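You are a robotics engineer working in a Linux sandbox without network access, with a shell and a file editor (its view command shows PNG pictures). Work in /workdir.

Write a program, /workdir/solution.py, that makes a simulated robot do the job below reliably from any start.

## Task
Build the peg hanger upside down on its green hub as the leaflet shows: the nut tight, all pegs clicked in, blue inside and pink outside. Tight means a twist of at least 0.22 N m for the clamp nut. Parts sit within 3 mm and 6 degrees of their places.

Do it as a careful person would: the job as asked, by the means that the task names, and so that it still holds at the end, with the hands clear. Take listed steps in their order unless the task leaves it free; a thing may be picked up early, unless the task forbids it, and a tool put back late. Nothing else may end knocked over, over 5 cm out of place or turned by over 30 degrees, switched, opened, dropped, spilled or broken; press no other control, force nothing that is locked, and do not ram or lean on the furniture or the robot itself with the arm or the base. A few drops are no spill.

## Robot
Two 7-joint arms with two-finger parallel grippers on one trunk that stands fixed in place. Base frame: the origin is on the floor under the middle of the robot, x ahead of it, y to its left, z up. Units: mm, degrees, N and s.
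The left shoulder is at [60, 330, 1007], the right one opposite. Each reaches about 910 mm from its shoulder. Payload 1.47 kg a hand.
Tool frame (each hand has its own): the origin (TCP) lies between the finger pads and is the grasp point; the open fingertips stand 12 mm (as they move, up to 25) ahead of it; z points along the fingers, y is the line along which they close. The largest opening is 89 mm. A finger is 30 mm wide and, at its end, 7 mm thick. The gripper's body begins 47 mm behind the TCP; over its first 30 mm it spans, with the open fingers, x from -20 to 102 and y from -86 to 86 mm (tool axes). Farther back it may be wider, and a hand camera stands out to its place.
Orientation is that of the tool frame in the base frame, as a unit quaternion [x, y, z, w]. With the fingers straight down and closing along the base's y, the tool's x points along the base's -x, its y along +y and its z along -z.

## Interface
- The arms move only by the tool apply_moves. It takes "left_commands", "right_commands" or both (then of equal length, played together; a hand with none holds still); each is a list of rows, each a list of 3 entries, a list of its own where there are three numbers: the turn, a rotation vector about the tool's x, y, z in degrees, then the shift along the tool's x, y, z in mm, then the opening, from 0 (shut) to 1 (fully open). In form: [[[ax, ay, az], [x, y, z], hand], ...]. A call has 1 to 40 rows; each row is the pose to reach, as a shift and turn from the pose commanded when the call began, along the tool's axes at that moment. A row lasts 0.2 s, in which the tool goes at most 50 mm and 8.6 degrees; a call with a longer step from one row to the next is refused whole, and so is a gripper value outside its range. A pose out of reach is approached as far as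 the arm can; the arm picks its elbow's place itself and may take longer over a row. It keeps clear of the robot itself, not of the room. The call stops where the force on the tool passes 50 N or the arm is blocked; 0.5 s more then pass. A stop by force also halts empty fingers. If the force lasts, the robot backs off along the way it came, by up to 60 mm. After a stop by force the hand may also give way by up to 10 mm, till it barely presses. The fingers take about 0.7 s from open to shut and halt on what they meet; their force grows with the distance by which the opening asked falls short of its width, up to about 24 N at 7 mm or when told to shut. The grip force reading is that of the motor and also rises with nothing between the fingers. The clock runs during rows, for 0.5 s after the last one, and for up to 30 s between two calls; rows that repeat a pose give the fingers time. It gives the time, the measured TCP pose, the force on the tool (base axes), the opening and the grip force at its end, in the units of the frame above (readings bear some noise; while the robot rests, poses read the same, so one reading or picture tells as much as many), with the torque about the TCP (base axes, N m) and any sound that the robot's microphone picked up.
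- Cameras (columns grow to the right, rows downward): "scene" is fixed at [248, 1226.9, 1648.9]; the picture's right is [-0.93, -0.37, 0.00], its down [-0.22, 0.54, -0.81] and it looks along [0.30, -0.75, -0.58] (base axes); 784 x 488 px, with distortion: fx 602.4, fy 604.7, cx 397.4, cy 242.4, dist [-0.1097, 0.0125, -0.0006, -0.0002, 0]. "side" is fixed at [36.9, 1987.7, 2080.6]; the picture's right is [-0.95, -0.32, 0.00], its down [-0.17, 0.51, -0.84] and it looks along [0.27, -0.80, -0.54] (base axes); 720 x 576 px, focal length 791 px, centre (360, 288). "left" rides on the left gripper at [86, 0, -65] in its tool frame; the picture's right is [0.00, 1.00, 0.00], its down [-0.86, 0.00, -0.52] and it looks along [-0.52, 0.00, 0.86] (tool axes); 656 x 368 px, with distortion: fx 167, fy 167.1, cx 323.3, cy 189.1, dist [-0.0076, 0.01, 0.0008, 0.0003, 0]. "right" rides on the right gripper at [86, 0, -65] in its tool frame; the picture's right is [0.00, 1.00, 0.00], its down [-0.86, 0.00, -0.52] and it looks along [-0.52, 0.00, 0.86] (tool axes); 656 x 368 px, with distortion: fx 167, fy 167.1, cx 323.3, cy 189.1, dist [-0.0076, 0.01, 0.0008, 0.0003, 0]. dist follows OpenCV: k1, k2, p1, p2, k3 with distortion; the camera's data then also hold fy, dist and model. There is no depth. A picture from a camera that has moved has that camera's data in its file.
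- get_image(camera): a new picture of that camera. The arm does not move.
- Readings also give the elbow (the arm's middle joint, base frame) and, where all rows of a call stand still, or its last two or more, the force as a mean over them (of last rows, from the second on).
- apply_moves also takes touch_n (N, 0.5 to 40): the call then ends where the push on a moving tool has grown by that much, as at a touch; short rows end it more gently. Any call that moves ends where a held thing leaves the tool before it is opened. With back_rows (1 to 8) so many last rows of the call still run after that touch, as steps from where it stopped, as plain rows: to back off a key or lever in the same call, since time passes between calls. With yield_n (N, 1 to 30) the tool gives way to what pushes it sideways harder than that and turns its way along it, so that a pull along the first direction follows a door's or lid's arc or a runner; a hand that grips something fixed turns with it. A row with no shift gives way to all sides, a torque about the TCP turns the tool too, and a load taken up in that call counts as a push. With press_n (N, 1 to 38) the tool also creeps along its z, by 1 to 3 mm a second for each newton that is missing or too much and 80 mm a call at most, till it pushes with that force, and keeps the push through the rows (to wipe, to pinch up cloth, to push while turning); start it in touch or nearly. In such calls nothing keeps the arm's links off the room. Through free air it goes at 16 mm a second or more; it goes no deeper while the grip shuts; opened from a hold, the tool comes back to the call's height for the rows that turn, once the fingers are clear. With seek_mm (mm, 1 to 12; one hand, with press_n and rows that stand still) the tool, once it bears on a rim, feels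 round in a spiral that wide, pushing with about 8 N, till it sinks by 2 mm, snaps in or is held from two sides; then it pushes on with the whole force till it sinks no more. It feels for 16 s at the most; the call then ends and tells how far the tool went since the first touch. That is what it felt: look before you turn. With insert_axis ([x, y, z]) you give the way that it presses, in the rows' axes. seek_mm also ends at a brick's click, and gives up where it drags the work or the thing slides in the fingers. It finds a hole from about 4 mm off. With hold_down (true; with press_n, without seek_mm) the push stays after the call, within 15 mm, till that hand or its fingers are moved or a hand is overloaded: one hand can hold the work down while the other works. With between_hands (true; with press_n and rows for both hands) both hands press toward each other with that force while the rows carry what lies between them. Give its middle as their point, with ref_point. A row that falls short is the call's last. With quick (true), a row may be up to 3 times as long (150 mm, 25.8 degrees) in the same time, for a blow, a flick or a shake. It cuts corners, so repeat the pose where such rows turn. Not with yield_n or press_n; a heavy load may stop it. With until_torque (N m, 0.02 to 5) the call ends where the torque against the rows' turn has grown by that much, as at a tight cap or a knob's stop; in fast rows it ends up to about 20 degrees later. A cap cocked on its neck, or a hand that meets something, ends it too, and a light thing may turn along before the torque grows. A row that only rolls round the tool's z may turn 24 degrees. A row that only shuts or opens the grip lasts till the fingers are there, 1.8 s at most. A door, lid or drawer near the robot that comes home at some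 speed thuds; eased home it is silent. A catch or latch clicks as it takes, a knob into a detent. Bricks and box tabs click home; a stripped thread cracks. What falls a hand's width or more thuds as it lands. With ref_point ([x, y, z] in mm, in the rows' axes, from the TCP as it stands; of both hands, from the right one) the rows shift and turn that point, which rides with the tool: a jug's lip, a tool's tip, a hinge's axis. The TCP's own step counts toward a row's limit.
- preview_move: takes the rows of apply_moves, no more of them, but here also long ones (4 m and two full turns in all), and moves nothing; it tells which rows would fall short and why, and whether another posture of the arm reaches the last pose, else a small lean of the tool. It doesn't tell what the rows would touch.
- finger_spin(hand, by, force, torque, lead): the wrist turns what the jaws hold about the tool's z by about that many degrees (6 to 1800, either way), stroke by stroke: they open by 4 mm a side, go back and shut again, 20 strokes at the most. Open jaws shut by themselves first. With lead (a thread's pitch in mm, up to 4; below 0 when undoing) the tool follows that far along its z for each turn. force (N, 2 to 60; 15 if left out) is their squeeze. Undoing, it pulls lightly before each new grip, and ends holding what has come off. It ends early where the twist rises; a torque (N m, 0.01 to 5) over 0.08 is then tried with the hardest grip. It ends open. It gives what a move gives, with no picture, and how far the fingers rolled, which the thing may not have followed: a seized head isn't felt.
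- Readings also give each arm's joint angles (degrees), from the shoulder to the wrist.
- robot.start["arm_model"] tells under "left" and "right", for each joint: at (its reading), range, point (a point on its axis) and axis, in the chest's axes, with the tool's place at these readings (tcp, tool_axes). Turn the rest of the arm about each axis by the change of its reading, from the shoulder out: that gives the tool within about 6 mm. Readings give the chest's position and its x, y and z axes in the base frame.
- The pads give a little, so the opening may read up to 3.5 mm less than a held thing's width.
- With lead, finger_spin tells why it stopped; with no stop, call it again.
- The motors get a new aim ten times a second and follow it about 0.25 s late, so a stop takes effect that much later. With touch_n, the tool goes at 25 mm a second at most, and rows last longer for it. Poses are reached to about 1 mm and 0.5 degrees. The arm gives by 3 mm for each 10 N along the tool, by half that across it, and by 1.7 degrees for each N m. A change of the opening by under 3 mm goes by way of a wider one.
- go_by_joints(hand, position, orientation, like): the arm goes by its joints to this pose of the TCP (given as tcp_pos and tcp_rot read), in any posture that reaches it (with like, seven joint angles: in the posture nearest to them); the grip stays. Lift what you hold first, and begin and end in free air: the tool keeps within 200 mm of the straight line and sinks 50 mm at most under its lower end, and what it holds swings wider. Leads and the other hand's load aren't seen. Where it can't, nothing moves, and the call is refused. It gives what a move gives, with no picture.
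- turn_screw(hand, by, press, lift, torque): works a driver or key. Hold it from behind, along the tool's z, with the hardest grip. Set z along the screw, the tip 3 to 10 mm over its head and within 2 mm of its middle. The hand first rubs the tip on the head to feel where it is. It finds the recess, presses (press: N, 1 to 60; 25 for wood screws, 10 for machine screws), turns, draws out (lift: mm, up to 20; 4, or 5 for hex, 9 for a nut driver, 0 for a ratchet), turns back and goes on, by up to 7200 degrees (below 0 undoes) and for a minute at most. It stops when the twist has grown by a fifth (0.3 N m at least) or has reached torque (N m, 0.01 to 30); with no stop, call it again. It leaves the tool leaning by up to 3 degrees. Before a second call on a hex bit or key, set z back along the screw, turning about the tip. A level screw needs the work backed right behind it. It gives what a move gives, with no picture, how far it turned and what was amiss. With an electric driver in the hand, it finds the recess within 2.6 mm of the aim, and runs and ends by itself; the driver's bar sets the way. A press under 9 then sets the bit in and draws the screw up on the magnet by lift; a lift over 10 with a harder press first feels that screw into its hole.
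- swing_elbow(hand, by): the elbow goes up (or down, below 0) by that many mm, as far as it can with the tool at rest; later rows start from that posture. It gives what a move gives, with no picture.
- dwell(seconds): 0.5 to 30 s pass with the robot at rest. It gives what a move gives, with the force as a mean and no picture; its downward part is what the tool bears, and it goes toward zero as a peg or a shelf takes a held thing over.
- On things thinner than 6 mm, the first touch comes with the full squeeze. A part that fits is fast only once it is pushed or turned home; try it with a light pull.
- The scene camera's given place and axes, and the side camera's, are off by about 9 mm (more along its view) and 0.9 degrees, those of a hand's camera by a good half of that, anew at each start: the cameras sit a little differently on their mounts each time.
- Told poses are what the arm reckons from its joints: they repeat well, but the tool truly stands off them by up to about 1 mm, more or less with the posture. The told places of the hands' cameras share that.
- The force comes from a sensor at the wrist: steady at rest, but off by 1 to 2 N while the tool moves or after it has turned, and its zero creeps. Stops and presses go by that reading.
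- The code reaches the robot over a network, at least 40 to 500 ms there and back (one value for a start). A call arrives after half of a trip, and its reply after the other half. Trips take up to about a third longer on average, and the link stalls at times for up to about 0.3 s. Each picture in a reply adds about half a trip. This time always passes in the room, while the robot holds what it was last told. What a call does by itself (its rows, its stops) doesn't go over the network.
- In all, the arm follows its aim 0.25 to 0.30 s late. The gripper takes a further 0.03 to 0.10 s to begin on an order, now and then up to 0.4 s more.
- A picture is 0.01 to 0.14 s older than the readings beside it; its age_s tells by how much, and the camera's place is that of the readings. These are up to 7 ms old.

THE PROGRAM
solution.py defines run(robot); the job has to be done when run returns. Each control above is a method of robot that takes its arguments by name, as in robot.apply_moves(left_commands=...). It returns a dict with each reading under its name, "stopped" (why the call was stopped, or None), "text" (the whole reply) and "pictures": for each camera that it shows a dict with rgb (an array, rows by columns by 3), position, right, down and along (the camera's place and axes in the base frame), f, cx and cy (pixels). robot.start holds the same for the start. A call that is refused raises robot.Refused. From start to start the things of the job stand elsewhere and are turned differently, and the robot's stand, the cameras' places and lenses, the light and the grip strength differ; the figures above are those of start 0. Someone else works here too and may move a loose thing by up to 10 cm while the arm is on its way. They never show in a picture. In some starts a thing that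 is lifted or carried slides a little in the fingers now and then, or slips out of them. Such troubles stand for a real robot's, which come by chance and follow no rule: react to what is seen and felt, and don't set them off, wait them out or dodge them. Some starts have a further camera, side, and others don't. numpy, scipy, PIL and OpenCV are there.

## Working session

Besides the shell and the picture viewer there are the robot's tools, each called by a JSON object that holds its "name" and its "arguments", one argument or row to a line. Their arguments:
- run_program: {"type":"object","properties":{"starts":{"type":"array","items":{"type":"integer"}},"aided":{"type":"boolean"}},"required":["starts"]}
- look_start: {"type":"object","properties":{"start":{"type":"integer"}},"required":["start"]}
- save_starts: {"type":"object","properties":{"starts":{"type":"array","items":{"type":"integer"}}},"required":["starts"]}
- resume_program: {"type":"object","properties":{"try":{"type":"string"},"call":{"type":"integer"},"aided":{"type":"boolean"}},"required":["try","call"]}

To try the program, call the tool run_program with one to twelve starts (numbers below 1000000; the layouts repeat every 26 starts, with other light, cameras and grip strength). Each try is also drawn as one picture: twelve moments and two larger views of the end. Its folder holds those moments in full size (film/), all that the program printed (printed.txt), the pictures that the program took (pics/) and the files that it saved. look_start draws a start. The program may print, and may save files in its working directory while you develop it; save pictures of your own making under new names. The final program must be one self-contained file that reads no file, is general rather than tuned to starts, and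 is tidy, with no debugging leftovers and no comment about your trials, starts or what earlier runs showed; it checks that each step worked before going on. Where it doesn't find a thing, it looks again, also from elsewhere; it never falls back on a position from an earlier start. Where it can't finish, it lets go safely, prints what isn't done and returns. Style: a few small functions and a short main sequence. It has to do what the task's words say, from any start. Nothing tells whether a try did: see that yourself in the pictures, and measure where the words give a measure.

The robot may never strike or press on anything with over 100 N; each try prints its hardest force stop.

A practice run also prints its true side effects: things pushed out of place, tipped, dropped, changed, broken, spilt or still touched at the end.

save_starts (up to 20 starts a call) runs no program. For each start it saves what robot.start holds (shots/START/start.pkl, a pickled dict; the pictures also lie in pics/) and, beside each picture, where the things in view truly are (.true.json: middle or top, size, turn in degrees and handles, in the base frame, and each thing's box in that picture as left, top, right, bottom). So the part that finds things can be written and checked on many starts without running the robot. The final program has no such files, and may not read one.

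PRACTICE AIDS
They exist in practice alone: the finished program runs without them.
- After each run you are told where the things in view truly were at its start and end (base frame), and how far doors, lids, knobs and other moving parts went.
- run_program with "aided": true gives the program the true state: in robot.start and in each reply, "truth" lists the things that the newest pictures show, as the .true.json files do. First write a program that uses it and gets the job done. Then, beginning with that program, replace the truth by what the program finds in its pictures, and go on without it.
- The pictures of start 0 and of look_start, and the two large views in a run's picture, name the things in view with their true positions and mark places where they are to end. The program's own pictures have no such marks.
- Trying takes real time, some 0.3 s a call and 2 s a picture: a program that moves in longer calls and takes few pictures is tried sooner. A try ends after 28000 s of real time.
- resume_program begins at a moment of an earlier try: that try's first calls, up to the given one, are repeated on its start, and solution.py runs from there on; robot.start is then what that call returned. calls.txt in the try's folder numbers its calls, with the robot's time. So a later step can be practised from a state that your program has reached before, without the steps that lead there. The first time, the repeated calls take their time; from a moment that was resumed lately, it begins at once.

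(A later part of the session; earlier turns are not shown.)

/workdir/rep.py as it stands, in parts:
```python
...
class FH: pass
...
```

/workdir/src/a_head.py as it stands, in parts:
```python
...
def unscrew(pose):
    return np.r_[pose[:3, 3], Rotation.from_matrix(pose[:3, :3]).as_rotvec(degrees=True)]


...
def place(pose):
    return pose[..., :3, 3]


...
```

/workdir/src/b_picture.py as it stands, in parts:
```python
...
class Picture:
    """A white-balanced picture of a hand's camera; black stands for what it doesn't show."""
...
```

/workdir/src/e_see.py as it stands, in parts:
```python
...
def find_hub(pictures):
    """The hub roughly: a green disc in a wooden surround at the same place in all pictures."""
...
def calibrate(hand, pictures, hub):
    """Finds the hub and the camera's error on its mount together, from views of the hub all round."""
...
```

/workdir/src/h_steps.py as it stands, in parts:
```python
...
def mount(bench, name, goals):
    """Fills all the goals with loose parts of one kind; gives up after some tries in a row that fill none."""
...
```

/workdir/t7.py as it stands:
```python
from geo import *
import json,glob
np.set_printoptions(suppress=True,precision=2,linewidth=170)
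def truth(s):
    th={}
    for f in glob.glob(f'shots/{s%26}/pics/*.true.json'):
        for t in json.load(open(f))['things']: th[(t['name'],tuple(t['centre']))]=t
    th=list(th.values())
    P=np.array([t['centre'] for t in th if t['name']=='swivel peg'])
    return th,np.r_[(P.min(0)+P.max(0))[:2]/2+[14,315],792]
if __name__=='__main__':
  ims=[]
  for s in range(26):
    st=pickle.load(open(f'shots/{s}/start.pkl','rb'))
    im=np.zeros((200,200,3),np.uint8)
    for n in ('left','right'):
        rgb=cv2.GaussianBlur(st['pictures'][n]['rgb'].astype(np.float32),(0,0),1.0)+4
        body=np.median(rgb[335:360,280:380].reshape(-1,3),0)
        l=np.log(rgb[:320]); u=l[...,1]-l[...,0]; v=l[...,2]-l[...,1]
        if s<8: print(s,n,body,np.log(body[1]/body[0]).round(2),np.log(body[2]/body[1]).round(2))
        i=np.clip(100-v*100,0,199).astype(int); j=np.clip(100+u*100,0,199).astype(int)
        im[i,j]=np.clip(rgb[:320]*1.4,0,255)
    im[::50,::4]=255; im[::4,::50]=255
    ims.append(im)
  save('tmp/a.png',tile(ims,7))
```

View /workdir/runs/036_start133/film.png

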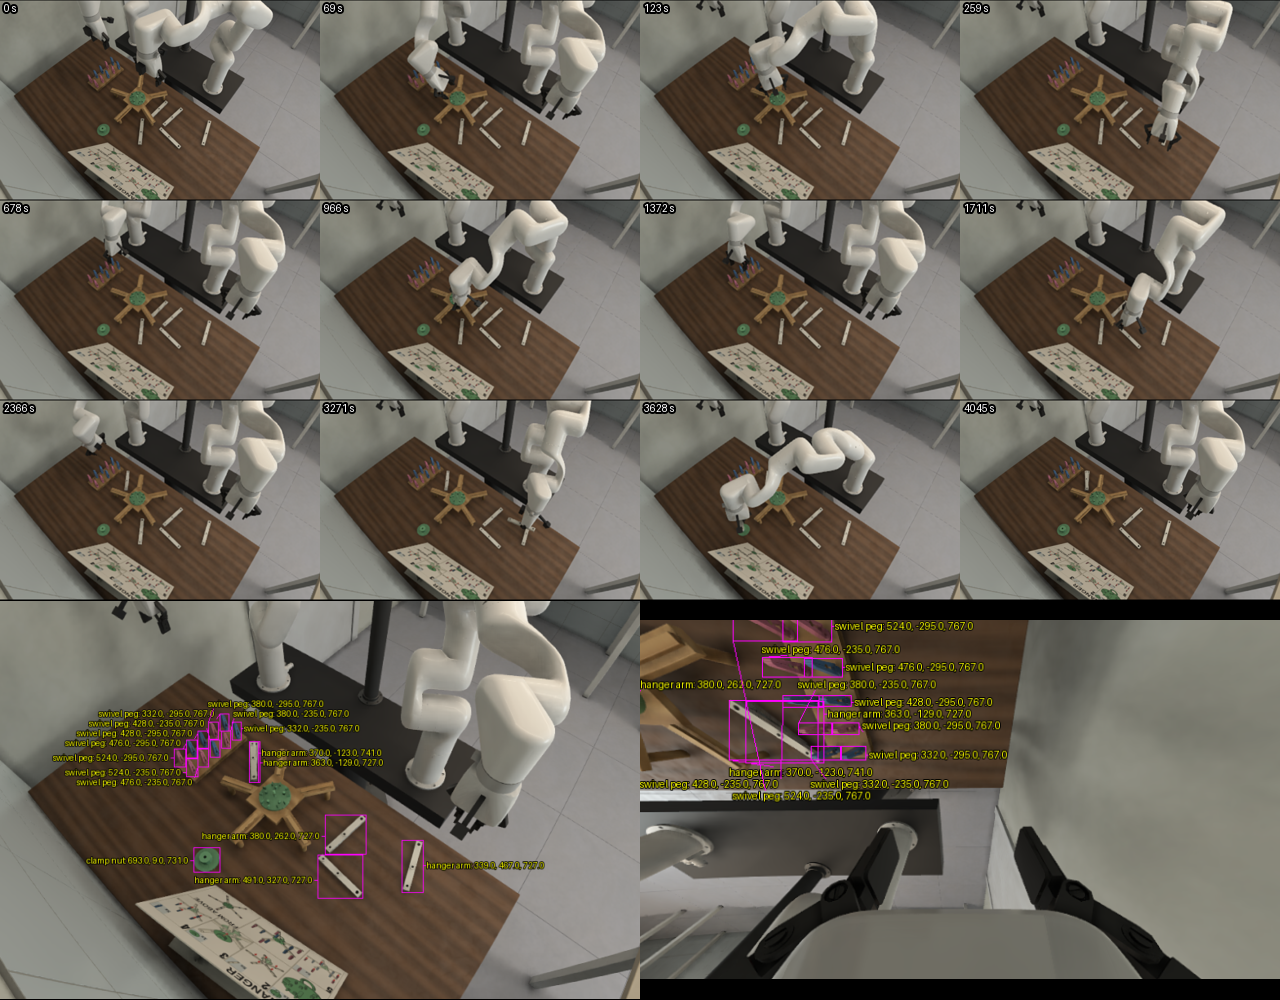

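```bash
cd /workdir; cat rep.py; cat dev.py | head -60; head -75 runs/036_start133/trace.txt | cut -c1-200; grep -h "# survey" runs/03[56]*/trace.txt | grep MB | grep array | cut -c1-220
```

```text
# replay helper: pictures of a run with the program's state at that moment
from dev import *
load_src(globals(),'a','b','c','d','e','e2','f','g')
def note(*a,**k): pass
load_src(globals(),'h')
from off import overlay as _o
import off,time
class FH: pass
class Run:
    def __init__(s,name):
        s.dir='runs/'+name; s.P=pickle.load(open(s.dir+'/pics.pkl','rb')); s.F=pickle.load(open(s.dir+'/fixed.pkl','rb'))
        s.final=s.P[-1]['state']; f=s.F['fixed']; s.fixed=f
        if name[:3]=='021': n=len(JIG)+len(s.F['tall']); s.fixed=np.r_[f[:n],f[n:][f[n:,2]<760]]
        if s.F['outline'] is not None and s.F['outline'].ndim==3: s.F['outline']=ConvexHull(cv2.boxPoints(cv2.minAreaRect(s.F['outline'][:,0].astype(np.float32)))).equations
    def at(s,i):
        p=s.P[i]; st=p['state']; k=int(p['hand']=='right'); h=FH(); h.__dict__.update(st['hands'][k]); h.name=p['hand']
        h.balance,h.mount=s.final['hands'][k]['balance'],s.final['hands'][k]['mount']
        b=Bench.__new__(Bench); b.hub=Part('hub',s.final['hub']); b.table=s.final['table']; b.fixed=s.fixed; b.tall=s.F['tall']; b.outline=s.F['outline']; b.parts=[]
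        for kind,pose,m in st['parts']: q=Part(kind,pose); q.mounted=m; b.parts.append(q)
        h.held=None if h.held is None else b.parts[h.held]
        return b,h,Picture(p['pic'],h),p['truth']
def overlay(p,items,k=3,box=None,reach=1.2):
    off.PIECES,off.find_edges=PIECES,find_edges
    return _o(p,items,k,box,reach)
import pickle,json,glob,numpy as np,cv2
np.set_printoptions(suppress=True,precision=2,linewidth=170)
from geo import save,tile
from t7 import truth
def load_src(g,*names):
    for n in names:
        for f in sorted(glob.glob(f'src/{n}_*.py')): exec(compile(open(f).read(),f,'exec'),g)
def balance_of(rgb):
    b=np.median(rgb[335:360,280:380].reshape(-1,3),0); return b[1]/b
1 1.8 go_by l   [442.9, 299.9, 1067.0] F [-0.2, 0.8, -0.8] w 88.7  
2 3.6 go_by l   [403.8, 423.9, 1063.7] F [0.1, 1.1, -1.2] w 88.7  
3 5.4 go_by l   [330.1, 520.4, 1056.6] F [-0.2, 0.9, -1.4] w 88.7  
4 7.3 go_by r   [417.1, -322.7, 1071.2] F [0.0, 0.0, 0.0] w 88.7  
5 9.1 go_by r   [384.9, -429.7, 1072.9] F [0.1, -0.3, -0.3] w 88.7  
6 10.9 go_by r   [329.7, -519.9, 1057.0] F [0.2, -0.1, -0.3] w 88.7  
7 13.0 go_by l   [508.9, 375.5, 1030.9] F [-0.3, 1.4, -1.5] w 88.7  
8 15.8 go_by l   [539.8, 51.2, 997.1] F [-0.2, 1.6, -1.4] w 88.7 ['JOINTS [-6.0, -0.0, 6.0, -0.0, -0.0, 0.0, -0.0]'] 
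9 pic left 0 
10 18.7 go_by l   [557.0, 191.7, 996.5] F [-0.4, 1.7, -1.3] w 88.7  
11 20.3 go_by l   [539.4, 329.8, 996.9] F [-0.5, 1.6, -1.6] w 88.7  
12 pic left 1 
13 22.5 go_by l   [458.2, 456.0, 1018.7] F [-0.3, 1.5, -1.4] w 88.7  
14 24.1 go_by l   [330.1, 520.2, 1056.8] F [0.0, 1.3, -1.4] w 88.7  
15 26.2 go_by r   [508.3, -375.2, 1031.6] F [-0.4, 0.0, 0.3] w 88.7  
16 28.3 go_by r   [539.3, -49.4, 997.1] F [-0.4, -0.2, 0.1] w 88.7 ['JOINTS [-5.0, -0.0, 5.0, 0.0, -0.0, 0.0, 0.0]'] 
17 pic right 2 
18 30.4 go_by r   [556.8, -190.9, 996.7] F [-0.4, -0.2, 0.0] w 88.7  
19 32.2 go_by r   [539.8, -330.2, 997.2] F [-0.4, -0.5, 0.3] w 88.7  
20 pic right 3 
21 35.5 go_by r   [502.9, -149.7, 934.5] F [-0.3, -0.2, 0.2] w 88.7  cpu 1.2
22 37.3 go_by r   [367.5, -28.2, 907.7] F [0.0, 0.1, 0.1] w 88.7 ['JOINTS [-8.0, 0.0, 8.0, -0.0, 0.0, 0.0, 0.0]'] 
23 pic right 4 
24 39.0 apply r 1r  [367.1, -29.4, 930.1] F [-0.2, 0.2, 0.0] w 88.7  
25 41.0 go_by r   [435.8, 82.7, 889.2] F [-0.8, -0.3, 0.0] w 88.7  
26 43.0 go_by r   [466.4, 112.9, 885.9] F [-0.3, -0.2, 0.0] w 88.7  
27 45.0 go_by r   [445.9, 84.0, 930.5] F [-0.3, 0.1, 0.5] w 88.7  
28 46.7 apply r 4r  [445.6, 84.0, 869.7] F [-0.3, -0.2, -0.1] w 88.7  
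29 pic right 5 
30 48.9 go_by r   [453.9, 72.6, 865.2] F [0.0, -0.1, 0.3] w 88.7  
31 50.5 go_by r   [405.1, 61.0, 850.1] F [0.0, -0.3, -0.1] w 88.7  
32 pic right 6 
33 52.7 apply r 3r  [405.3, 61.1, 920.5] F [0.1, -0.4, 0.1] w 88.7  
34 54.5 go_by r   [363.9, 99.7, 851.0] F [-0.4, 0.3, 0.4] w 88.7  
35 56.4 go_by r   [362.2, 83.0, 861.6] F [-0.5, -0.1, 0.3] w 88.7  
36 58.2 go_by r   [381.9, -15.5, 920.5] F [-0.1, -0.5, 0.2] w 88.7  
37 60.1 apply r 5r  [381.2, -14.7, 830.8] F [-0.3, -0.1, -0.3] w 88.7  
38 pic right 7 
39 62.3 apply r 3r  [381.2, -15.8, 920.8] F [-0.4, -0.1, 0.3] w 88.7  
40 64.1 go_by r   [478.0, -34.9, 861.6] F [-0.3, 0.2, 0.6] w 88.7  
41 66.0 go_by r   [496.5, -34.8, 851.5] F [-0.2, 0.0, 0.1] w 88.7  
42 67.8 go_by r   [459.0, 7.6, 921.4] F [-0.3, -0.1, -0.1] w 88.7  
43 69.5 apply r 4r  [458.5, 7.8, 849.5] F [-0.3, -0.1, 0.3] w 88.7  
44 pic right 8 
45 72.0 go_by r   [511.1, -5.1, 846.9] F [-0.5, -0.5, -0.6] w 88.7  
46 pic right 9 
47 74.2 go_by r   [482.1, 46.8, 870.4] F [-0.2, 0.1, 0.5] w 88.7  
48 pic right 10 
49 76.7 go_by r   [549.1, -184.2, 977.1] F [-0.5, 0.2, 0.0] w 88.7  
50 79.3 go_by r   [480.4, -394.7, 1042.9] F [0.3, -0.2, 0.5] w 88.7 ['JOINTS [4.0, 0.0, -4.0, -0.0, -0.0, 0.0, 0.0]'] 
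51 81.1 go_by r   [330.4, -519.7, 1056.8] F [-0.2, -0.2, -0.2] w 88.7  
52 83.1 go_by l   [466.2, 321.8, 963.4] F [-0.2, 1.3, -1.2] w 88.7  
53 85.1 go_by l   [377.4, 91.9, 924.5] F [0.0, 1.6, -0.2] w 88.7  
54 pic left 11 
55 87.7 go_by l   [447.5, 63.3, 893.4] F [0.0, 1.6, -0.8] w 88.7  
56 89.7 go_by l   [479.4, 46.5, 872.2] F [-0.1, 0.5, -0.7] w 88.7  
57 91.8 go_by l   [481.9, 45.4, 870.1] F [-0.1, -0.3, -0.2] w 88.7  
58 pic left 12 
59 94.3 go_by l   [453.4, 82.1, 849.6] F [-0.3, 0.8, -0.8] w 88.7  
60 pic left 13 
61 96.5 apply l 3r  [453.1, 82.3, 912.9] F [-0.3, 0.9, -1.0] w 88.7  
62 98.3 go_by l   [475.5, 130.1, 849.1] F [-0.6, 1.6, -1.1] w 88.7  
63 100.1 go_by l   [460.9, 127.1, 858.9] F [-0.2, 1.8, -0.6] w 88.7  
64 101.8 go_by l   [377.7, 92.0, 912.7] F [-0.4, 1.9, -1.1] w 88.7 ['JOINTS [-6.0, -0.0, 6.0, -0.0, -0.0, 0.0, 0.0]'] 
65 103.5 apply l 4r  [378.4, 91.5, 837.8] F [-0.5, 1.8, -1.0] w 88.7  
66 pic left 14 
67 105.8 apply l 3r  [377.7, 91.8, 912.9] F [-0.2, 1.9, -1.0] w 88.7  
68 107.7 go_by l   [367.1, 1.5, 858.9] F [-0.3, 1.7, -2.4] w 88.7  
69 109.5 go_by l   [368.4, -14.1, 849.1] F [-0.5, 1.6, -1.1] w 88.7 ['JOINTS [-6.0, -0.0, 6.0, 0.0, -1.0, -0.0, 1.0]'] 
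70 111.3 go_by l   [408.2, 22.2, 912.3] F [-0.6, 1.8, -1.4] w 88.7 ['JOINTS [-9.0, -0.0, 8.0, 0.0, -1.0, -0.0, 0.0]'] 
71 113.0 apply l 4r  [408.1, 22.0, 850.2] F [-0.3, 1.6, -1.0] w 88.7  
72 pic left 15 
73 115.5 go_by l   [403.5, -31.4, 846.8] F [-0.7, 2.4, -0.8] w 88.7  
74 pic left 16 
75 117.6 go_by l   [451.2, 4.2, 869.7] F [-0.3, 1.3, -0.5] w 88.7  
   # survey 240 MB [642.61, 0.07, 794.48, 0.0, 0.0, 0.04] [array([-2. , -5.1,  8.7, -0.1,  0.1,  0. ]), array([ 0.8,  3.4, 15.6, -0.1,  0.3,  0.1])] 
   # survey 242 MB [543.42, 100.0, 793.74, 0.0, 0.0, 0.02] [array([ 2. ,  5.4, -5.2, -0.2,  0.3,  0.3]), array([-0.5,  5.2,  2.7,  0.5,  0.1,  0.5])] 
   # survey 241 MB [592.34, -49.69, 793.7, 0.0, 0.0, 0.04] [array([-0.5, -2. , -1.8, -0.2, -0.3,  0.2]), array([ 6.1,  0.4, -0.5, -0.6, -0. , -0. ])] 
   # survey 241 MB [693.28, 0.37, 794.11, 0.0, 0.0, -0.02] [array([-0.2, -6.5,  4.7, -0.6,  0.2,  0.1]), array([-1.3, -1.1,  1.7, -0.7, -0.3,  0.2])] 
   # survey 241 MB [642.93, 51.16, 793.95, 0.0, 0.0, 0.09] [array([1.2, 1.9, 3. , 0. , 0.3, 0.4]), array([ 1.3, -3.9,  2. ,  0.2, -0.4, -0. ])] 
   # survey 240 MB [642.95, -48.94, 793.67, 0.0, 0.0, -0.1] [array([  1.2,   0.5, -10.2,  -0.1,  -0.1,   0.8]), array([-0. ,  2.4,  6.5, -0.2,  0.4,  0.4])] 
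   # survey 241 MB [642.5, -49.64, 793.79, 0.0, 0.0, 0.07] [array([ 3.6,  0.7, -2.6, -0.2, -0.2,  0.1]), array([-0.9, -0.4, -9.5, -0.1, -0.5, -0.4])] 
   # survey 242 MB [643.01, 49.47, 793.86, 0.0, 0.0, -0.01] [array([ 1.1,  2.9, -9.9, -0.1,  0.5, -0.5]), array([ 0.4, -1.2, -7.1,  0.3,  0.2, -0.3])] 
   # survey 242 MB [592.79, 149.77, 794.01, 0.0, 0.0, 0.04] [array([ 5.8,  1.2, -8.1, -0.3, -0. ,  0.5]), array([-0.4, -0.9,  1.5, -0. ,  0.5, -0.2])] 
   # survey 240 MB [543.71, 0.03, 794.63, 0.0, 0.0, 0.05] [array([ 4.6, -0.2,  4.7,  0. ,  0.3,  0.7]), array([ 2.4,  5.4,  4.2, -0.4,  0.6,  0.3])] 
   # survey 241 MB [643.15, 0.76, 793.85, 0.0, 0.0, 0.04] [array([-1.5, -0.1, 11.2, -0.1,  0.1, -0.8]), array([-3.4, -1. , -4.8, -0.6,  0.2, -0.1])] 
   # survey 242 MB [693.11, -0.2, 793.8, 0.0, 0.0, -0.02] [array([-6.4, -2.2,  8.4, -0.4, -0. , -0.4]), array([ 1.2,  1.2,  4.6, -0.4, -0. ,  0.6])] 
   # survey 242 MB [642.97, 99.92, 793.96, 0.0, 0.0, 0.04] [array([-5.3, -1.3, -7.4, -0.1, -0.1, -0.3]), array([ 0.6,  2.2,  7.4, -0. , -0.6,  0.2])] 
   # survey 242 MB [642.33, 50.48, 794.32, 0.0, 0.0, -0.06] [array([ 2. , -6.4, 10.4,  0.4, -0.1,  0.2]), array([ 1.1,  2.3, -5. , -0. ,  0.2, -0.2])] 
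   # survey 243 MB [542.76, 0.49, 794.14, 0.0, 0.0, 0.03] [array([ 1. ,  4.4,  2.3, -0.1, -0.2, -0.4]), array([-2.5, -2.1,  5.5, -0.5, -0.3,  0.1])] 
   # survey 400 MB [442.98, 50.65, 778.43, 0.0, 0.0, 0.13] [array([-4. ,  0.1, -0.7, -0.4,  0.6, -0.2]), array([ 1.4,  9.3, 20.1, -0.2, -0.6,  0.3])] 
   # survey 240 MB [492.31, 0.56, 794.51, 0.0, 0.0, 0.07] [array([ 3.7, -0.3,  3.7,  0.1,  0.3,  0.1]), array([ 3.4, -2.5,  0.4,  0.2,  0.1,  0.2])] 
   # survey 241 MB [692.58, 0.09, 793.35, 0.0, 0.0, -0.05] [array([-1. ,  0.4, -2.6, -0.2, -0.1,  0.2]), array([-2.3, -3.5, 11.6,  0.1, -0.1, -0.2])] 
   # survey 242 MB [542.9, 50.69, 793.78, 0.0, 0.0, -0.05] [array([ 6.3,  2.7, -2.9,  0.3,  0.3,  0.6]), array([-2.4,  8.4,  0.8, -0.1,  0.1,  0.2])] 
   # survey 241 MB [643.32, 149.96, 793.6, 0.0, 0.0, -0.04] [array([-1.7,  1.8, -8.7, -0.9,  0.1,  0.2]), array([ 1.5, -1.8, -5.5,  0.2, -0.2,  0.2])] 
   # survey 266 MB [643.06, 50.46, 794.19, 0.0, 0.0, 0.02] [array([ 0.9, -0.1, -4.5, -0.4, -0.6, -0.3]), array([-0.1, -8.6, -5.6, -0.2,  0.1, -0.1])] 
   # survey 242 MB [643.49, 149.27, 793.66, 0.0, 0.0, -0.15] [array([-3.5,  3.3, -5.2,  0.4,  0.2,  0.6]), array([ 2. , -6.2,  1.3, -0.3,  0.1,  0.7])] 
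   # survey 241 MB [693.47, 100.46, 793.96, 0.0, 0.0, 0.02] [array([-1.8, -0.3,  8.5, -0. ,  0.5,  0. ]), array([-1.5,  2.1, -4.9, -0.1, -0.1, -0.1])] 
   # survey 241 MB [693.08, -49.48, 794.1, 0.0, 0.0, -0.02] [array([ 2.2,  0.8,  3.4,  0.1, -0.4,  0.4]), array([-0.4,  3. , -5.4,  0. ,  0.2, -0.1])] 
```

```bash
cd /workdir; export OMP_NUM_THREADS=1; cat > t89.py <<'E'
# replay of the hub search and calibration
from rep import *
import sys,os
def pics(run):
    P=pickle.load(open(f'runs/{run}/pics.pkl','rb'))[:18]; fin=P[-1]['state']; H={}
    for k,n in enumerate(('left','right')):
        h=FH(); h.__dict__.update(fin['hands'][k]); h.mount=np.zeros(6); h.name=n; H[n]=h
    out=[]
    for p in P:
        h=H[p['hand']]; st=p['state']['hands'][int(p['hand']=='right')]; h.pose,h.width=st['pose'],st['width']; out.append(Picture(p['pic'],h))
    return H,out
if __name__=='__main__':
  for run in sys.argv[1:]:
    H,P=pics(run); t=time.time(); rough=find_hub(P[:4]); print(run,'rough',unscrew(rough).round(),end=' ')
    for n,h in H.items():
        hub,met=calibrate(h,[p for p in P if p.hand is h],rough); print('|',n[0],place(hub).round(1),round(met,2),h.mount[:3].round(1),end=' ')
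    print(f'{time.time()-t:.0f}s',flush=True)
E
python t89.py $(cd runs; ls -d 036* ) > tmp/p1.txt & python t89.py $(cd runs; ls -d 035*) > tmp/p2.txt; wait; cat tmp/p1.txt tmp/p2.txt
```

```text
036_start130 rough [642.  96. 790.   0.   0.   0.] | l [642.3  99.9 794.3] 0.59 [-5.3 -1.3 -7.4] | r [643.6  99.9 793.6] 0.54 [0.6 2.2 7.4] 3s
036_start131 rough [638.  48. 800.   0.   0.   0.] | l [642.3  50.9 794.4] 0.66 [ 2.  -6.4 10.4] | r [642.3  50.  794.2] 0.54 [ 1.1  2.3 -5. ] 3s
036_start132 rough [542.  -4. 790.   0.   0.   0.] | l [542.9   0.9 794.4] 0.6 [1.  4.4 2.3] | r [542.6   0.1 793.9] 0.45 [-2.5 -2.1  5.5] 3s
036_start133 rough [442.  44. 780.   0.   0.   1.] | l [443.2  51.1 794.1] 0.56 [-4.   0.1 -0.7] | r [442.8  50.2 762.8] 0.34 [ 1.4  9.3 20.1] 3s
036_start136 rough [486.   0. 790.   0.   0.   1.] | l [492.    0.5 794.1] 0.59 [ 3.7 -0.3  3.7] | r [492.7   0.7 794.9] 0.52 [ 3.4 -2.5  0.4] 3s
036_start137 rough [694.   0. 790.   0.   0.   0.] | l [691.6   1.2 793.1] 0.61 [-1.   0.4 -2.6] | r [693.5  -1.  793.6] 0.51 [-2.3 -3.5 11.6] 3s
036_start138 rough [546.  56. 790.   0.   0.   0.] | l [542.6  51.2 794. ] 0.55 [ 6.3  2.7 -2.9] | r [543.2  50.2 793.6] 0.49 [-2.4  8.4  0.8] 3s
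036_start139 rough [646. 148. 780.   0.   0.   1.] | l [643.5 149.6 793.9] 0.55 [-1.7  1.8 -8.7] | r [643.2 150.3 793.3] 0.47 [ 1.5 -1.8 -5.5] 3s
036_start142 rough [638.  48. 790.   0.   0.   0.] | l [643.4  51.3 794.3] 0.6 [ 0.9 -0.1 -4.5] | r [642.7  49.6 794.1] 0.58 [-0.1 -8.6 -5.6] 3s
036_start143 rough [642. 148. 790.   0.   0.   0.] | l [643.2 148.6 793.5] 0.52 [-3.5  3.3 -5.2] | r [643.7 149.9 793.8] 0.4 [ 2.  -6.2  1.3] 4s
036_start150 rough [694.  96. 790.   0.   0.   0.] | l [692.9  99.7 794.1] 0.5 [-1.8 -0.3  8.5] | r [694.  101.3 793.8] 0.46 [-1.5  2.1 -4.9] 3s
036_start152 rough [694. -52. 790.   0.   0.   0.] | l [693.3 -49.7 794.1] 0.6 [2.2 0.8 3.4] | r [692.9 -49.2 794.1] 0.61 [-0.4  3.  -5.4] 4s
035_start108 rough [638.   0. 810.   0.   0.   1.] | l [642.1   0.2 794.8] 0.63 [-2.  -5.1  8.7] | r [643.2  -0.  794.1] 0.53 [ 0.8  3.4 15.6] 3s
035_start109 rough [546. 100. 790.   0.   0.   1.] | l [543.   99.7 794.2] 0.51 [ 2.   5.4 -5.2] | r [543.8 100.3 793.3] 0.54 [-0.5  5.2  2.7] 3s
035_start114 rough [590. -48. 800.   0.   0.   0.] | l [592.4 -48.9 793.8] 0.66 [-0.5 -2.  -1.8] | r [592.3 -50.5 793.6] 0.49 [ 6.1  0.4 -0.5] 3s
035_start115 rough [694.  -4. 790.   0.   0.   0.] | l [694.1   1.3 794.7] 0.59 [-0.2 -6.5  4.7] | r [692.5  -0.6 793.5] 0.51 [-1.3 -1.1  1.7] 3s
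035_start116 rough [642.  52. 790.   0.   0.   0.] | l [643.9  51.6 794.2] 0.66 [1.2 1.9 3. ] | r [642.   50.8 793.7] 0.58 [ 1.3 -3.9  2. ] 3s
035_start118 rough [646. -44. 790.   0.   0.   1.] | l [643.4 -49.  793.9] 0.68 [  1.2   0.5 -10.2] | r [642.5 -48.9 793.4] 0.57 [-0.   2.4  6.5] 3s
035_start119 rough [642. -56. 780.   0.   0.   0.] | l [642.2 -48.9 793.8] 0.57 [ 3.6  0.7 -2.6] | r [642.8 -50.4 793.8] 0.55 [-0.9 -0.4 -9.5] 3s
035_start120 rough [642.  52. 780.   0.   0.   0.] | l [642.9  48.8 793.6] 0.59 [ 1.1  2.9 -9.9] | r [643.2  50.2 794.1] 0.51 [ 0.4 -1.2 -7.1] 3s
035_start122 rough [594. 156. 790.   0.   0.   0.] | l [592.3 149.5 794.4] 0.56 [ 5.8  1.2 -8.1] | r [593.3 150.  793.6] 0.47 [-0.4 -0.9  1.5] 3s
035_start123 rough [546.   4. 800.   0.   0.   2.] | l [542.8   0.3 794.3] 0.64 [ 4.6 -0.2  4.7] | r [544.6  -0.2 794.9] 0.53 [2.4 5.4 4.2] 4s
035_start128 rough [642.  -8. 800.   0.   0.  -1.] | l [643.6   0.4 793.8] 0.63 [-1.5 -0.1 11.2] | r [642.7   1.1 793.9] 0.58 [-3.4 -1.  -4.8] 3s
035_start129 rough [690.  -8. 800.   0.   0.   0.] | l [693.1  -0.5 793.7] 0.59 [-6.4 -2.2  8.4] | r [693.1   0.1 793.9] 0.55 [1.2 1.2 4.6] 4s
```

```bash
cd /workdir; export OMP_NUM_THREADS=1; cat > t90.py <<'E'
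from t89 import *
for run in sys.argv[1:]:
    H,P=pics(run); rough=find_hub(P[:4])
    for n,h in H.items():
        line=f'{run[4:]} {n[0]} '
        for z in (765,775,785,795,805,815,825):
            r=rough.copy(); r[2,3]=z; h.mount=np.zeros(6)
            hub,met=calibrate(h,[p for p in P if p.hand is h],r); line+=f' {hub[2,3]-793.5:5.1f}/{met:.2f}'
        print(line,flush=True)
E
python t90.py $(cd runs; ls -d 036* ) > tmp/p1.txt & python t90.py $(cd runs; ls -d 035*) > tmp/p2.txt; wait; cat tmp/p1.txt tmp/p2.txt
```

```text
start130 l    0.8/0.59   0.8/0.59   0.8/0.59   0.8/0.59   0.8/0.59   0.8/0.59   0.8/0.59
start130 r  -33.0/0.11   0.1/0.54   0.1/0.54   0.1/0.54   0.1/0.54   0.1/0.54   0.1/0.54
start131 l    0.9/0.66   0.9/0.66   0.9/0.66   0.9/0.66   0.9/0.66   0.9/0.66   0.9/0.66
start131 r    0.7/0.55   0.7/0.55   0.7/0.55   0.7/0.55   0.7/0.54   0.7/0.54   0.7/0.55
start132 l    0.9/0.60   0.9/0.60   0.9/0.60   0.9/0.60   0.9/0.60   0.9/0.60   0.9/0.60
start132 r    0.4/0.45   0.4/0.45   0.4/0.44   0.3/0.45   0.4/0.44   0.4/0.45   0.3/0.45
start133 l    0.6/0.56   0.6/0.56   0.6/0.56   0.6/0.56   0.6/0.55   0.6/0.55   0.8/0.53
start133 r  -40.5/0.34 -30.8/0.34 -30.7/0.34  -0.1/0.46  -0.1/0.46  -0.1/0.46  -0.1/0.46
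start136 l    0.6/0.59   0.6/0.59   0.6/0.59   0.6/0.59   0.6/0.59   0.6/0.59   0.6/0.59
start136 r    1.4/0.52   1.4/0.52   1.4/0.52   1.4/0.52   1.4/0.52   1.4/0.52   1.4/0.52
start137 l   -0.4/0.61  -0.4/0.61  -0.4/0.61  -0.4/0.61  -0.4/0.61  -0.4/0.61  -0.4/0.61
start137 r    0.0/0.51   0.0/0.51   0.1/0.51   0.1/0.51   0.0/0.51   0.0/0.51  27.8/0.20
start138 l    0.5/0.55   0.5/0.55   0.5/0.55   0.5/0.55   0.5/0.55   0.5/0.55   0.5/0.55
start138 r    0.0/0.49   0.1/0.49   0.0/0.49   0.1/0.48   0.0/0.49   0.0/0.48   0.1/0.48
start139 l    0.4/0.55   0.4/0.55   0.4/0.55   0.4/0.55   0.4/0.55   0.4/0.55   0.4/0.55
start139 r   -0.2/0.47  -0.2/0.47  -0.2/0.47  -0.2/0.47  -0.2/0.46  -0.3/0.46  28.1/0.20
start142 l    0.8/0.60   0.8/0.60   0.8/0.60   0.8/0.60   0.8/0.60   0.8/0.60   0.8/0.60
start142 r    0.6/0.58   0.6/0.58   0.6/0.58   0.6/0.58   0.6/0.58   0.6/0.58   0.6/0.58
start143 l   -0.0/0.52  -0.0/0.52   0.0/0.52   0.0/0.52  -0.0/0.52  -0.0/0.52  -0.0/0.52
start143 r  -28.5/0.16   0.3/0.40   0.3/0.40   0.3/0.40   0.3/0.39   0.3/0.40   0.2/0.39
start150 l    0.6/0.51   0.6/0.51   0.6/0.50   0.6/0.50   0.6/0.50   0.6/0.51   0.6/0.51
start150 r  -34.2/0.24   0.3/0.45   0.3/0.45   0.4/0.45   0.5/0.45   0.5/0.44   0.6/0.44
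start152 l    0.6/0.59   0.6/0.60   0.6/0.60   0.6/0.61   0.6/0.60   0.6/0.60   0.6/0.61
start152 r    0.6/0.61   0.6/0.61   0.6/0.61   0.6/0.61   0.6/0.61   0.6/0.61   0.6/0.61
start108 l    1.3/0.63   1.3/0.63   1.3/0.63   1.3/0.63   1.3/0.63   1.3/0.63   1.3/0.63
start108 r    0.6/0.53   0.6/0.53   0.6/0.53   0.6/0.53   0.6/0.53   0.6/0.53   0.6/0.53
start109 l    0.7/0.51   0.7/0.51   0.7/0.50   0.7/0.50   0.7/0.50   0.7/0.51   0.7/0.51
start109 r   -0.2/0.55  -0.2/0.54  -0.2/0.55  -0.2/0.54  -0.2/0.54  -0.2/0.53  -0.2/0.54
start114 l    0.3/0.64   0.3/0.65   0.3/0.66   0.3/0.66   0.3/0.66   0.3/0.66   0.3/0.65
start114 r    0.1/0.49   0.1/0.49   0.1/0.49   0.1/0.49   0.1/0.49   0.1/0.49   0.1/0.49
start115 l    1.2/0.59   1.2/0.59   1.2/0.59   1.2/0.59   1.2/0.59   1.2/0.59  12.0/0.19
start115 r    0.0/0.51   0.0/0.51   0.0/0.51   0.0/0.51   0.0/0.51   0.0/0.51   0.0/0.50
start116 l    0.7/0.66   0.7/0.66   0.7/0.66   0.7/0.66   0.7/0.66   0.7/0.66   0.7/0.66
start116 r    0.2/0.57   0.2/0.58   0.2/0.58   0.2/0.58   0.2/0.58   0.2/0.58   8.6/0.41
start118 l    0.4/0.68   0.4/0.68   0.4/0.68   0.4/0.68   0.4/0.68   0.4/0.68   0.4/0.68
start118 r   -0.1/0.57  -0.1/0.57  -0.1/0.57  -0.1/0.57  -0.1/0.57  -0.1/0.57  -0.1/0.57
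start119 l    0.2/0.54   0.3/0.57   0.3/0.57   0.3/0.57   0.3/0.57   0.3/0.51   2.0/0.31
start119 r    0.3/0.55   0.3/0.55   0.3/0.55   0.3/0.55   0.3/0.55   0.3/0.55   0.3/0.55
start120 l    0.1/0.59   0.1/0.59   0.1/0.59   0.1/0.59   0.1/0.59   0.1/0.59   0.1/0.59
start120 r    0.6/0.51   0.6/0.51   0.6/0.51   0.6/0.51   0.6/0.51   0.6/0.51   0.6/0.51
start122 l    0.9/0.56   0.9/0.56   0.9/0.56   0.9/0.56   0.9/0.56   0.9/0.56   0.9/0.56
start122 r    0.1/0.47   0.1/0.47   0.1/0.46   0.1/0.47   0.1/0.47   0.1/0.47  29.4/0.21
start123 l    0.9/0.64   0.9/0.64   0.9/0.64   0.9/0.64   0.9/0.64   0.9/0.64   0.9/0.64
start123 r    1.4/0.53   1.4/0.53   1.4/0.53   1.4/0.53   1.4/0.52   1.4/0.52   1.4/0.52
start128 l    0.3/0.63   0.3/0.63   0.3/0.63   0.3/0.63   0.3/0.63   0.3/0.63   0.3/0.63
start128 r    0.3/0.58   0.3/0.58   0.4/0.58   0.4/0.58   0.4/0.58   0.4/0.58   0.4/0.58
start129 l  -10.4/0.18   0.2/0.59   0.2/0.59   0.2/0.59   0.2/0.59   0.2/0.59   0.2/0.59
start129 r  -30.5/0.11 -22.1/0.11   0.4/0.55   0.4/0.55   0.4/0.55   0.4/0.55   0.5/0.55
```

```bash
cd /workdir; for s in 130 131 136 138 142; do echo == $s; grep -n "TROUBLE" runs/036_start$s/trace.txt; done; n=$(grep -n TROUBLE runs/036_start142/trace.txt | head -1 | cut -d: -f1); sed -n "$((n-75)),$((n+2))p" runs/036_start142/trace.txt | grep -v go_by | cut -c1-260
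```

```text
== 130
423:   # TROUBLE a part slipped out of the fingers
== 131
428:   # TROUBLE the fingers didn't get hold of the blue peg
== 136
462:   # TROUBLE a part slipped out of the fingers
674:   # TROUBLE the fingers didn't get hold of the blue peg
== 138
150:   # TROUBLE a part slipped out of the fingers
== 142
237:   # TROUBLE a hanger arm isn't in its place
163 pic left 37 
165 pic left 38 
166 270.1 apply l 4r  [576.0, 234.4, 919.0] F [0.6, 1.5, 2.2] w 88.9  
170 277.4 apply l 4r  [514.5, 174.6, 844.9] F [1.6, 1.3, 2.8] w 88.9  
171 pic left 39 
172 280.4 apply l 4r  [515.3, 174.5, 935.4] F [1.3, 1.4, 3.1] w 88.9  
176 288.3 apply l 5r  [656.6, 107.8, 854.5] F [0.3, 2.7, -1.1] w 88.9  
177 pic left 40 
180 pic left 41 
   # survey 266 MB [643.06, 50.46, 794.19, 0.0, 0.0, 0.02] [array([ 0.9, -0.1, -4.5, -0.4, -0.6, -0.3]), array([-0.1, -8.6, -5.6, -0.2,  0.1, -0.1])] 
     arm [734, 114]; arm [476, 254]; arm [609, 191]; arm [680, 348]; arm [472, 489]; nut [615, -121]; blue [628, -296]; blue [628, -236]; blue [676, -296]; blue [531, -295]; blue [531, -235]; pink [724, -295]; pink [724, -235]; pink [676, -235]; pink [579, -29
   # PLAN arm rest 0 cost 28 left at [717.3  49.7 720.7] grip [142.    0.    2.5] tilt 0 side 0 slant [  0.   0. -45.] exit [ 0. 60.  0.] drawn 0 goal [651.6  76.6 794.2  72. ]
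181 320.5 apply l 1r  [667.1, 120.3, 857.2] F [-0.6, 3.1, -0.4] w 88.9  cpu 26.8
183 324.3 apply l 5r  [752.0, 187.4, 774.6] F [0.0, 2.8, -0.4] w 64.0  
184 pic left 42 
   # last look arm [0.22, -0.17, 0.0, 0.0, 0.0, 0.09] [0.29, 0.0, 0.0, 1.0] 1 
185 327.1 apply l 7r {'touch_n': 5} [753.0, 187.8, 747.2] F [0.1, 0.6, 0.2] w 64.0  
186 329.3 apply l 1r  [752.6, 188.1, 748.1] F [0.1, -0.3, 1.6] w 18.9  
187 333.7 apply l 18r  [752.7, 247.3, 825.5] F [-0.3, -0.6, -0.5] w 18.9  
188 334.9 apply l 2r  [752.2, 247.3, 855.7] F [0.4, 0.1, -0.3] w 18.9  
190 337.6 apply l 2r  [695.8, 212.9, 840.9] F [0.2, -0.2, 0.4] w 18.5  
191 pic left 43 
   # in hand [-12.69, 1.99, 0.33, 0.0, 4.65, 0.23] [0.03, 0.0, 0.12, 0.81] 
   # host [0.56, 0.97, 0.0, 0.0, 0.0, 0.0] [[0.0, 0.31, 0.21, 0.27, 0.0, 0.0]]
192 341.9 apply l 11r {'touch_n': 3} [695.9, 212.7, 822.3] F [0.1, 0.1, 0.6] w 18.5 ['stopped in row 11 (left hand): TOUCH'] 
193 342.9 apply l 1r {'touch_n': 8} [696.1, 212.7, 822.3] F [0.0, 0.1, 1.6] w 18.5  
194 344.1 apply l 1r  [696.2, 212.7, 821.0] F [0.4, 0.1, -0.8] w 28.0  
195 345.2 apply l 2r  [696.3, 213.4, 847.2] F [0.2, 0.3, -0.4] w 28.0  
196 pic left 44 
   # sits arm 1 [-1.3, 1.76, 0.22, 0.0, 0.0, -0.94] [0.11, 0.0, 0.06, 0.38] -0.8 
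197 346.9 apply l 1r  [696.4, 213.1, 861.5] F [-0.2, -0.2, -0.3] w 28.0  
202 356.4 apply l 1r  [658.7, 107.0, 895.2] F [0.7, -0.4, 1.0] w 88.9  
203 pic left 45 
207 pic left 46 
211 pic left 47 
   # sits arm 3 [2.41, -3.57, 0.02, 0.0, 0.0, 5.38] [0.07, 0.0, 0.31, 0.25] -0.7 
213 pic left 48 
216 pic left 49 
217 376.9 apply l 2r  [541.6, 24.4, 940.8] F [1.1, -1.1, 2.9] w 88.9  
223 388.1 apply l 3r  [599.3, 145.7, 894.7] F [0.3, -0.7, 1.7] w 88.9  
224 pic left 50 
227 pic left 51 
   # sits arm 4 [1.89, -1.05, 1.06, 0.0, 0.0, 0.28] [0.09, 0.0, 0.44, 0.31] -0.6 
   # TROUBLE a hanger arm isn't in its place
```

```bash
cd /workdir; export OMP_NUM_THREADS=1; cat t52.py; python t52.py 036_start142 42 43 44 45; sed -n 237,420p runs/036_start142/trace.txt | grep "#" | cut -c1-250 | head -30
```

```text
from rep import *
import sys
r=Run(sys.argv[1]); ims=[]
for i in map(int,sys.argv[2:]):
    im=np.clip(r.at(i)[2].raw*r.at(i)[2].balance*1.2,0,255).astype(np.uint8).copy(); cv2.putText(im,str(i),(3,14),0,.5,(255,255,0),1); ims.append(im)
save('tmp/a.png',tile(ims,3 if len(ims)>4 else 2))
   # TROUBLE a hanger arm isn't in its place
   # coarse arm 0.82 
   # fits [(4.8, 0), (4.3, 0), (3.4, 3), (3.0, 3), (1.7, 3), (1.7, 0)] [0.79, 0.79, 0.83, 0.87, 0.87]
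   # fits [(4.9, 0), (1.8, 0), (1.7, 3), (1.7, 3), (1.6, 0), (1.5, 3)] [0.82, 0.91, 0.91, 0.84, 0.88]
   # merits 0.77 [4.8, 4.86] [array([682., 127., 807.]), array([682., 127., 807.])]
   # fine 0.77 True rest 0 
   # survey 353 MB 
   # PLAN arm rest 0 cost 19 left at [672.3  60.5 805.6] grip [134.4   0.   11.3] tilt -36 side 180 slant [ 0. -0. -0.] exit [0. 0. 0.] drawn 0 goal [651.6  76.6 794.2  72. ]
   # last look arm [0.12, 0.01, 0.0, -0.0, 0.0, 0.02] [0.98, 1.0, 1.0, 0.69] 0 
   # in hand [0.17, -0.32, -0.33, -0.0, -0.05, -0.25] [0.81, 1.0, 1.0, 0.5] 
   # host [0.45, 0.9, 0.0, 0.0, 0.0, 0.0] [[0.74, 0.77, 0.0, 0.7, 0.1, 0.02]]
   # sits arm 1 [0.99, 0.1, 0.23, 0.0, 0.0, -0.14] [0.97, 1.0, 1.0, 1.0] 0 
   # PLAN arm rest 0 cost 2 left at [547.3 216.2 720.7] grip [54.7 -0.   5.6] tilt 12 side 180 slant [-0. -0.  0.] exit [-17.3  10.    0. ] drawn 0 goal [670.6  50.5 794.2   0. ]
   # last look arm [-0.2, -0.29, 0.0, 0.0, 0.0, -0.01] [1.0, 1.0, 1.0, 0.94] 1 
   # in hand [-0.5, 1.19, -1.14, 0.0, -0.02, -0.02] [0.31, 1.0, 0.81, 0.0] 
   # host [0.63, 0.91, 0.0, 0.0, 0.0, 0.0] [[0.4, 0.0, 0.02, 0.0, 0.0, 0.66]]
   # sits arm 1 [0.44, 0.49, 1.06, 0.0, 0.0, -0.07] [0.99, 1.0, 1.0, 1.0] 1 
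   # PLAN arm rest 0 cost 0 left at [485.2 188.  720.7] grip [52.   0.   2.5] tilt 0 side 180 slant [ 0. -0.  0.] exit [0. 0. 0.] drawn 0 goal [620.8  66.6 794.2 144. ]
```

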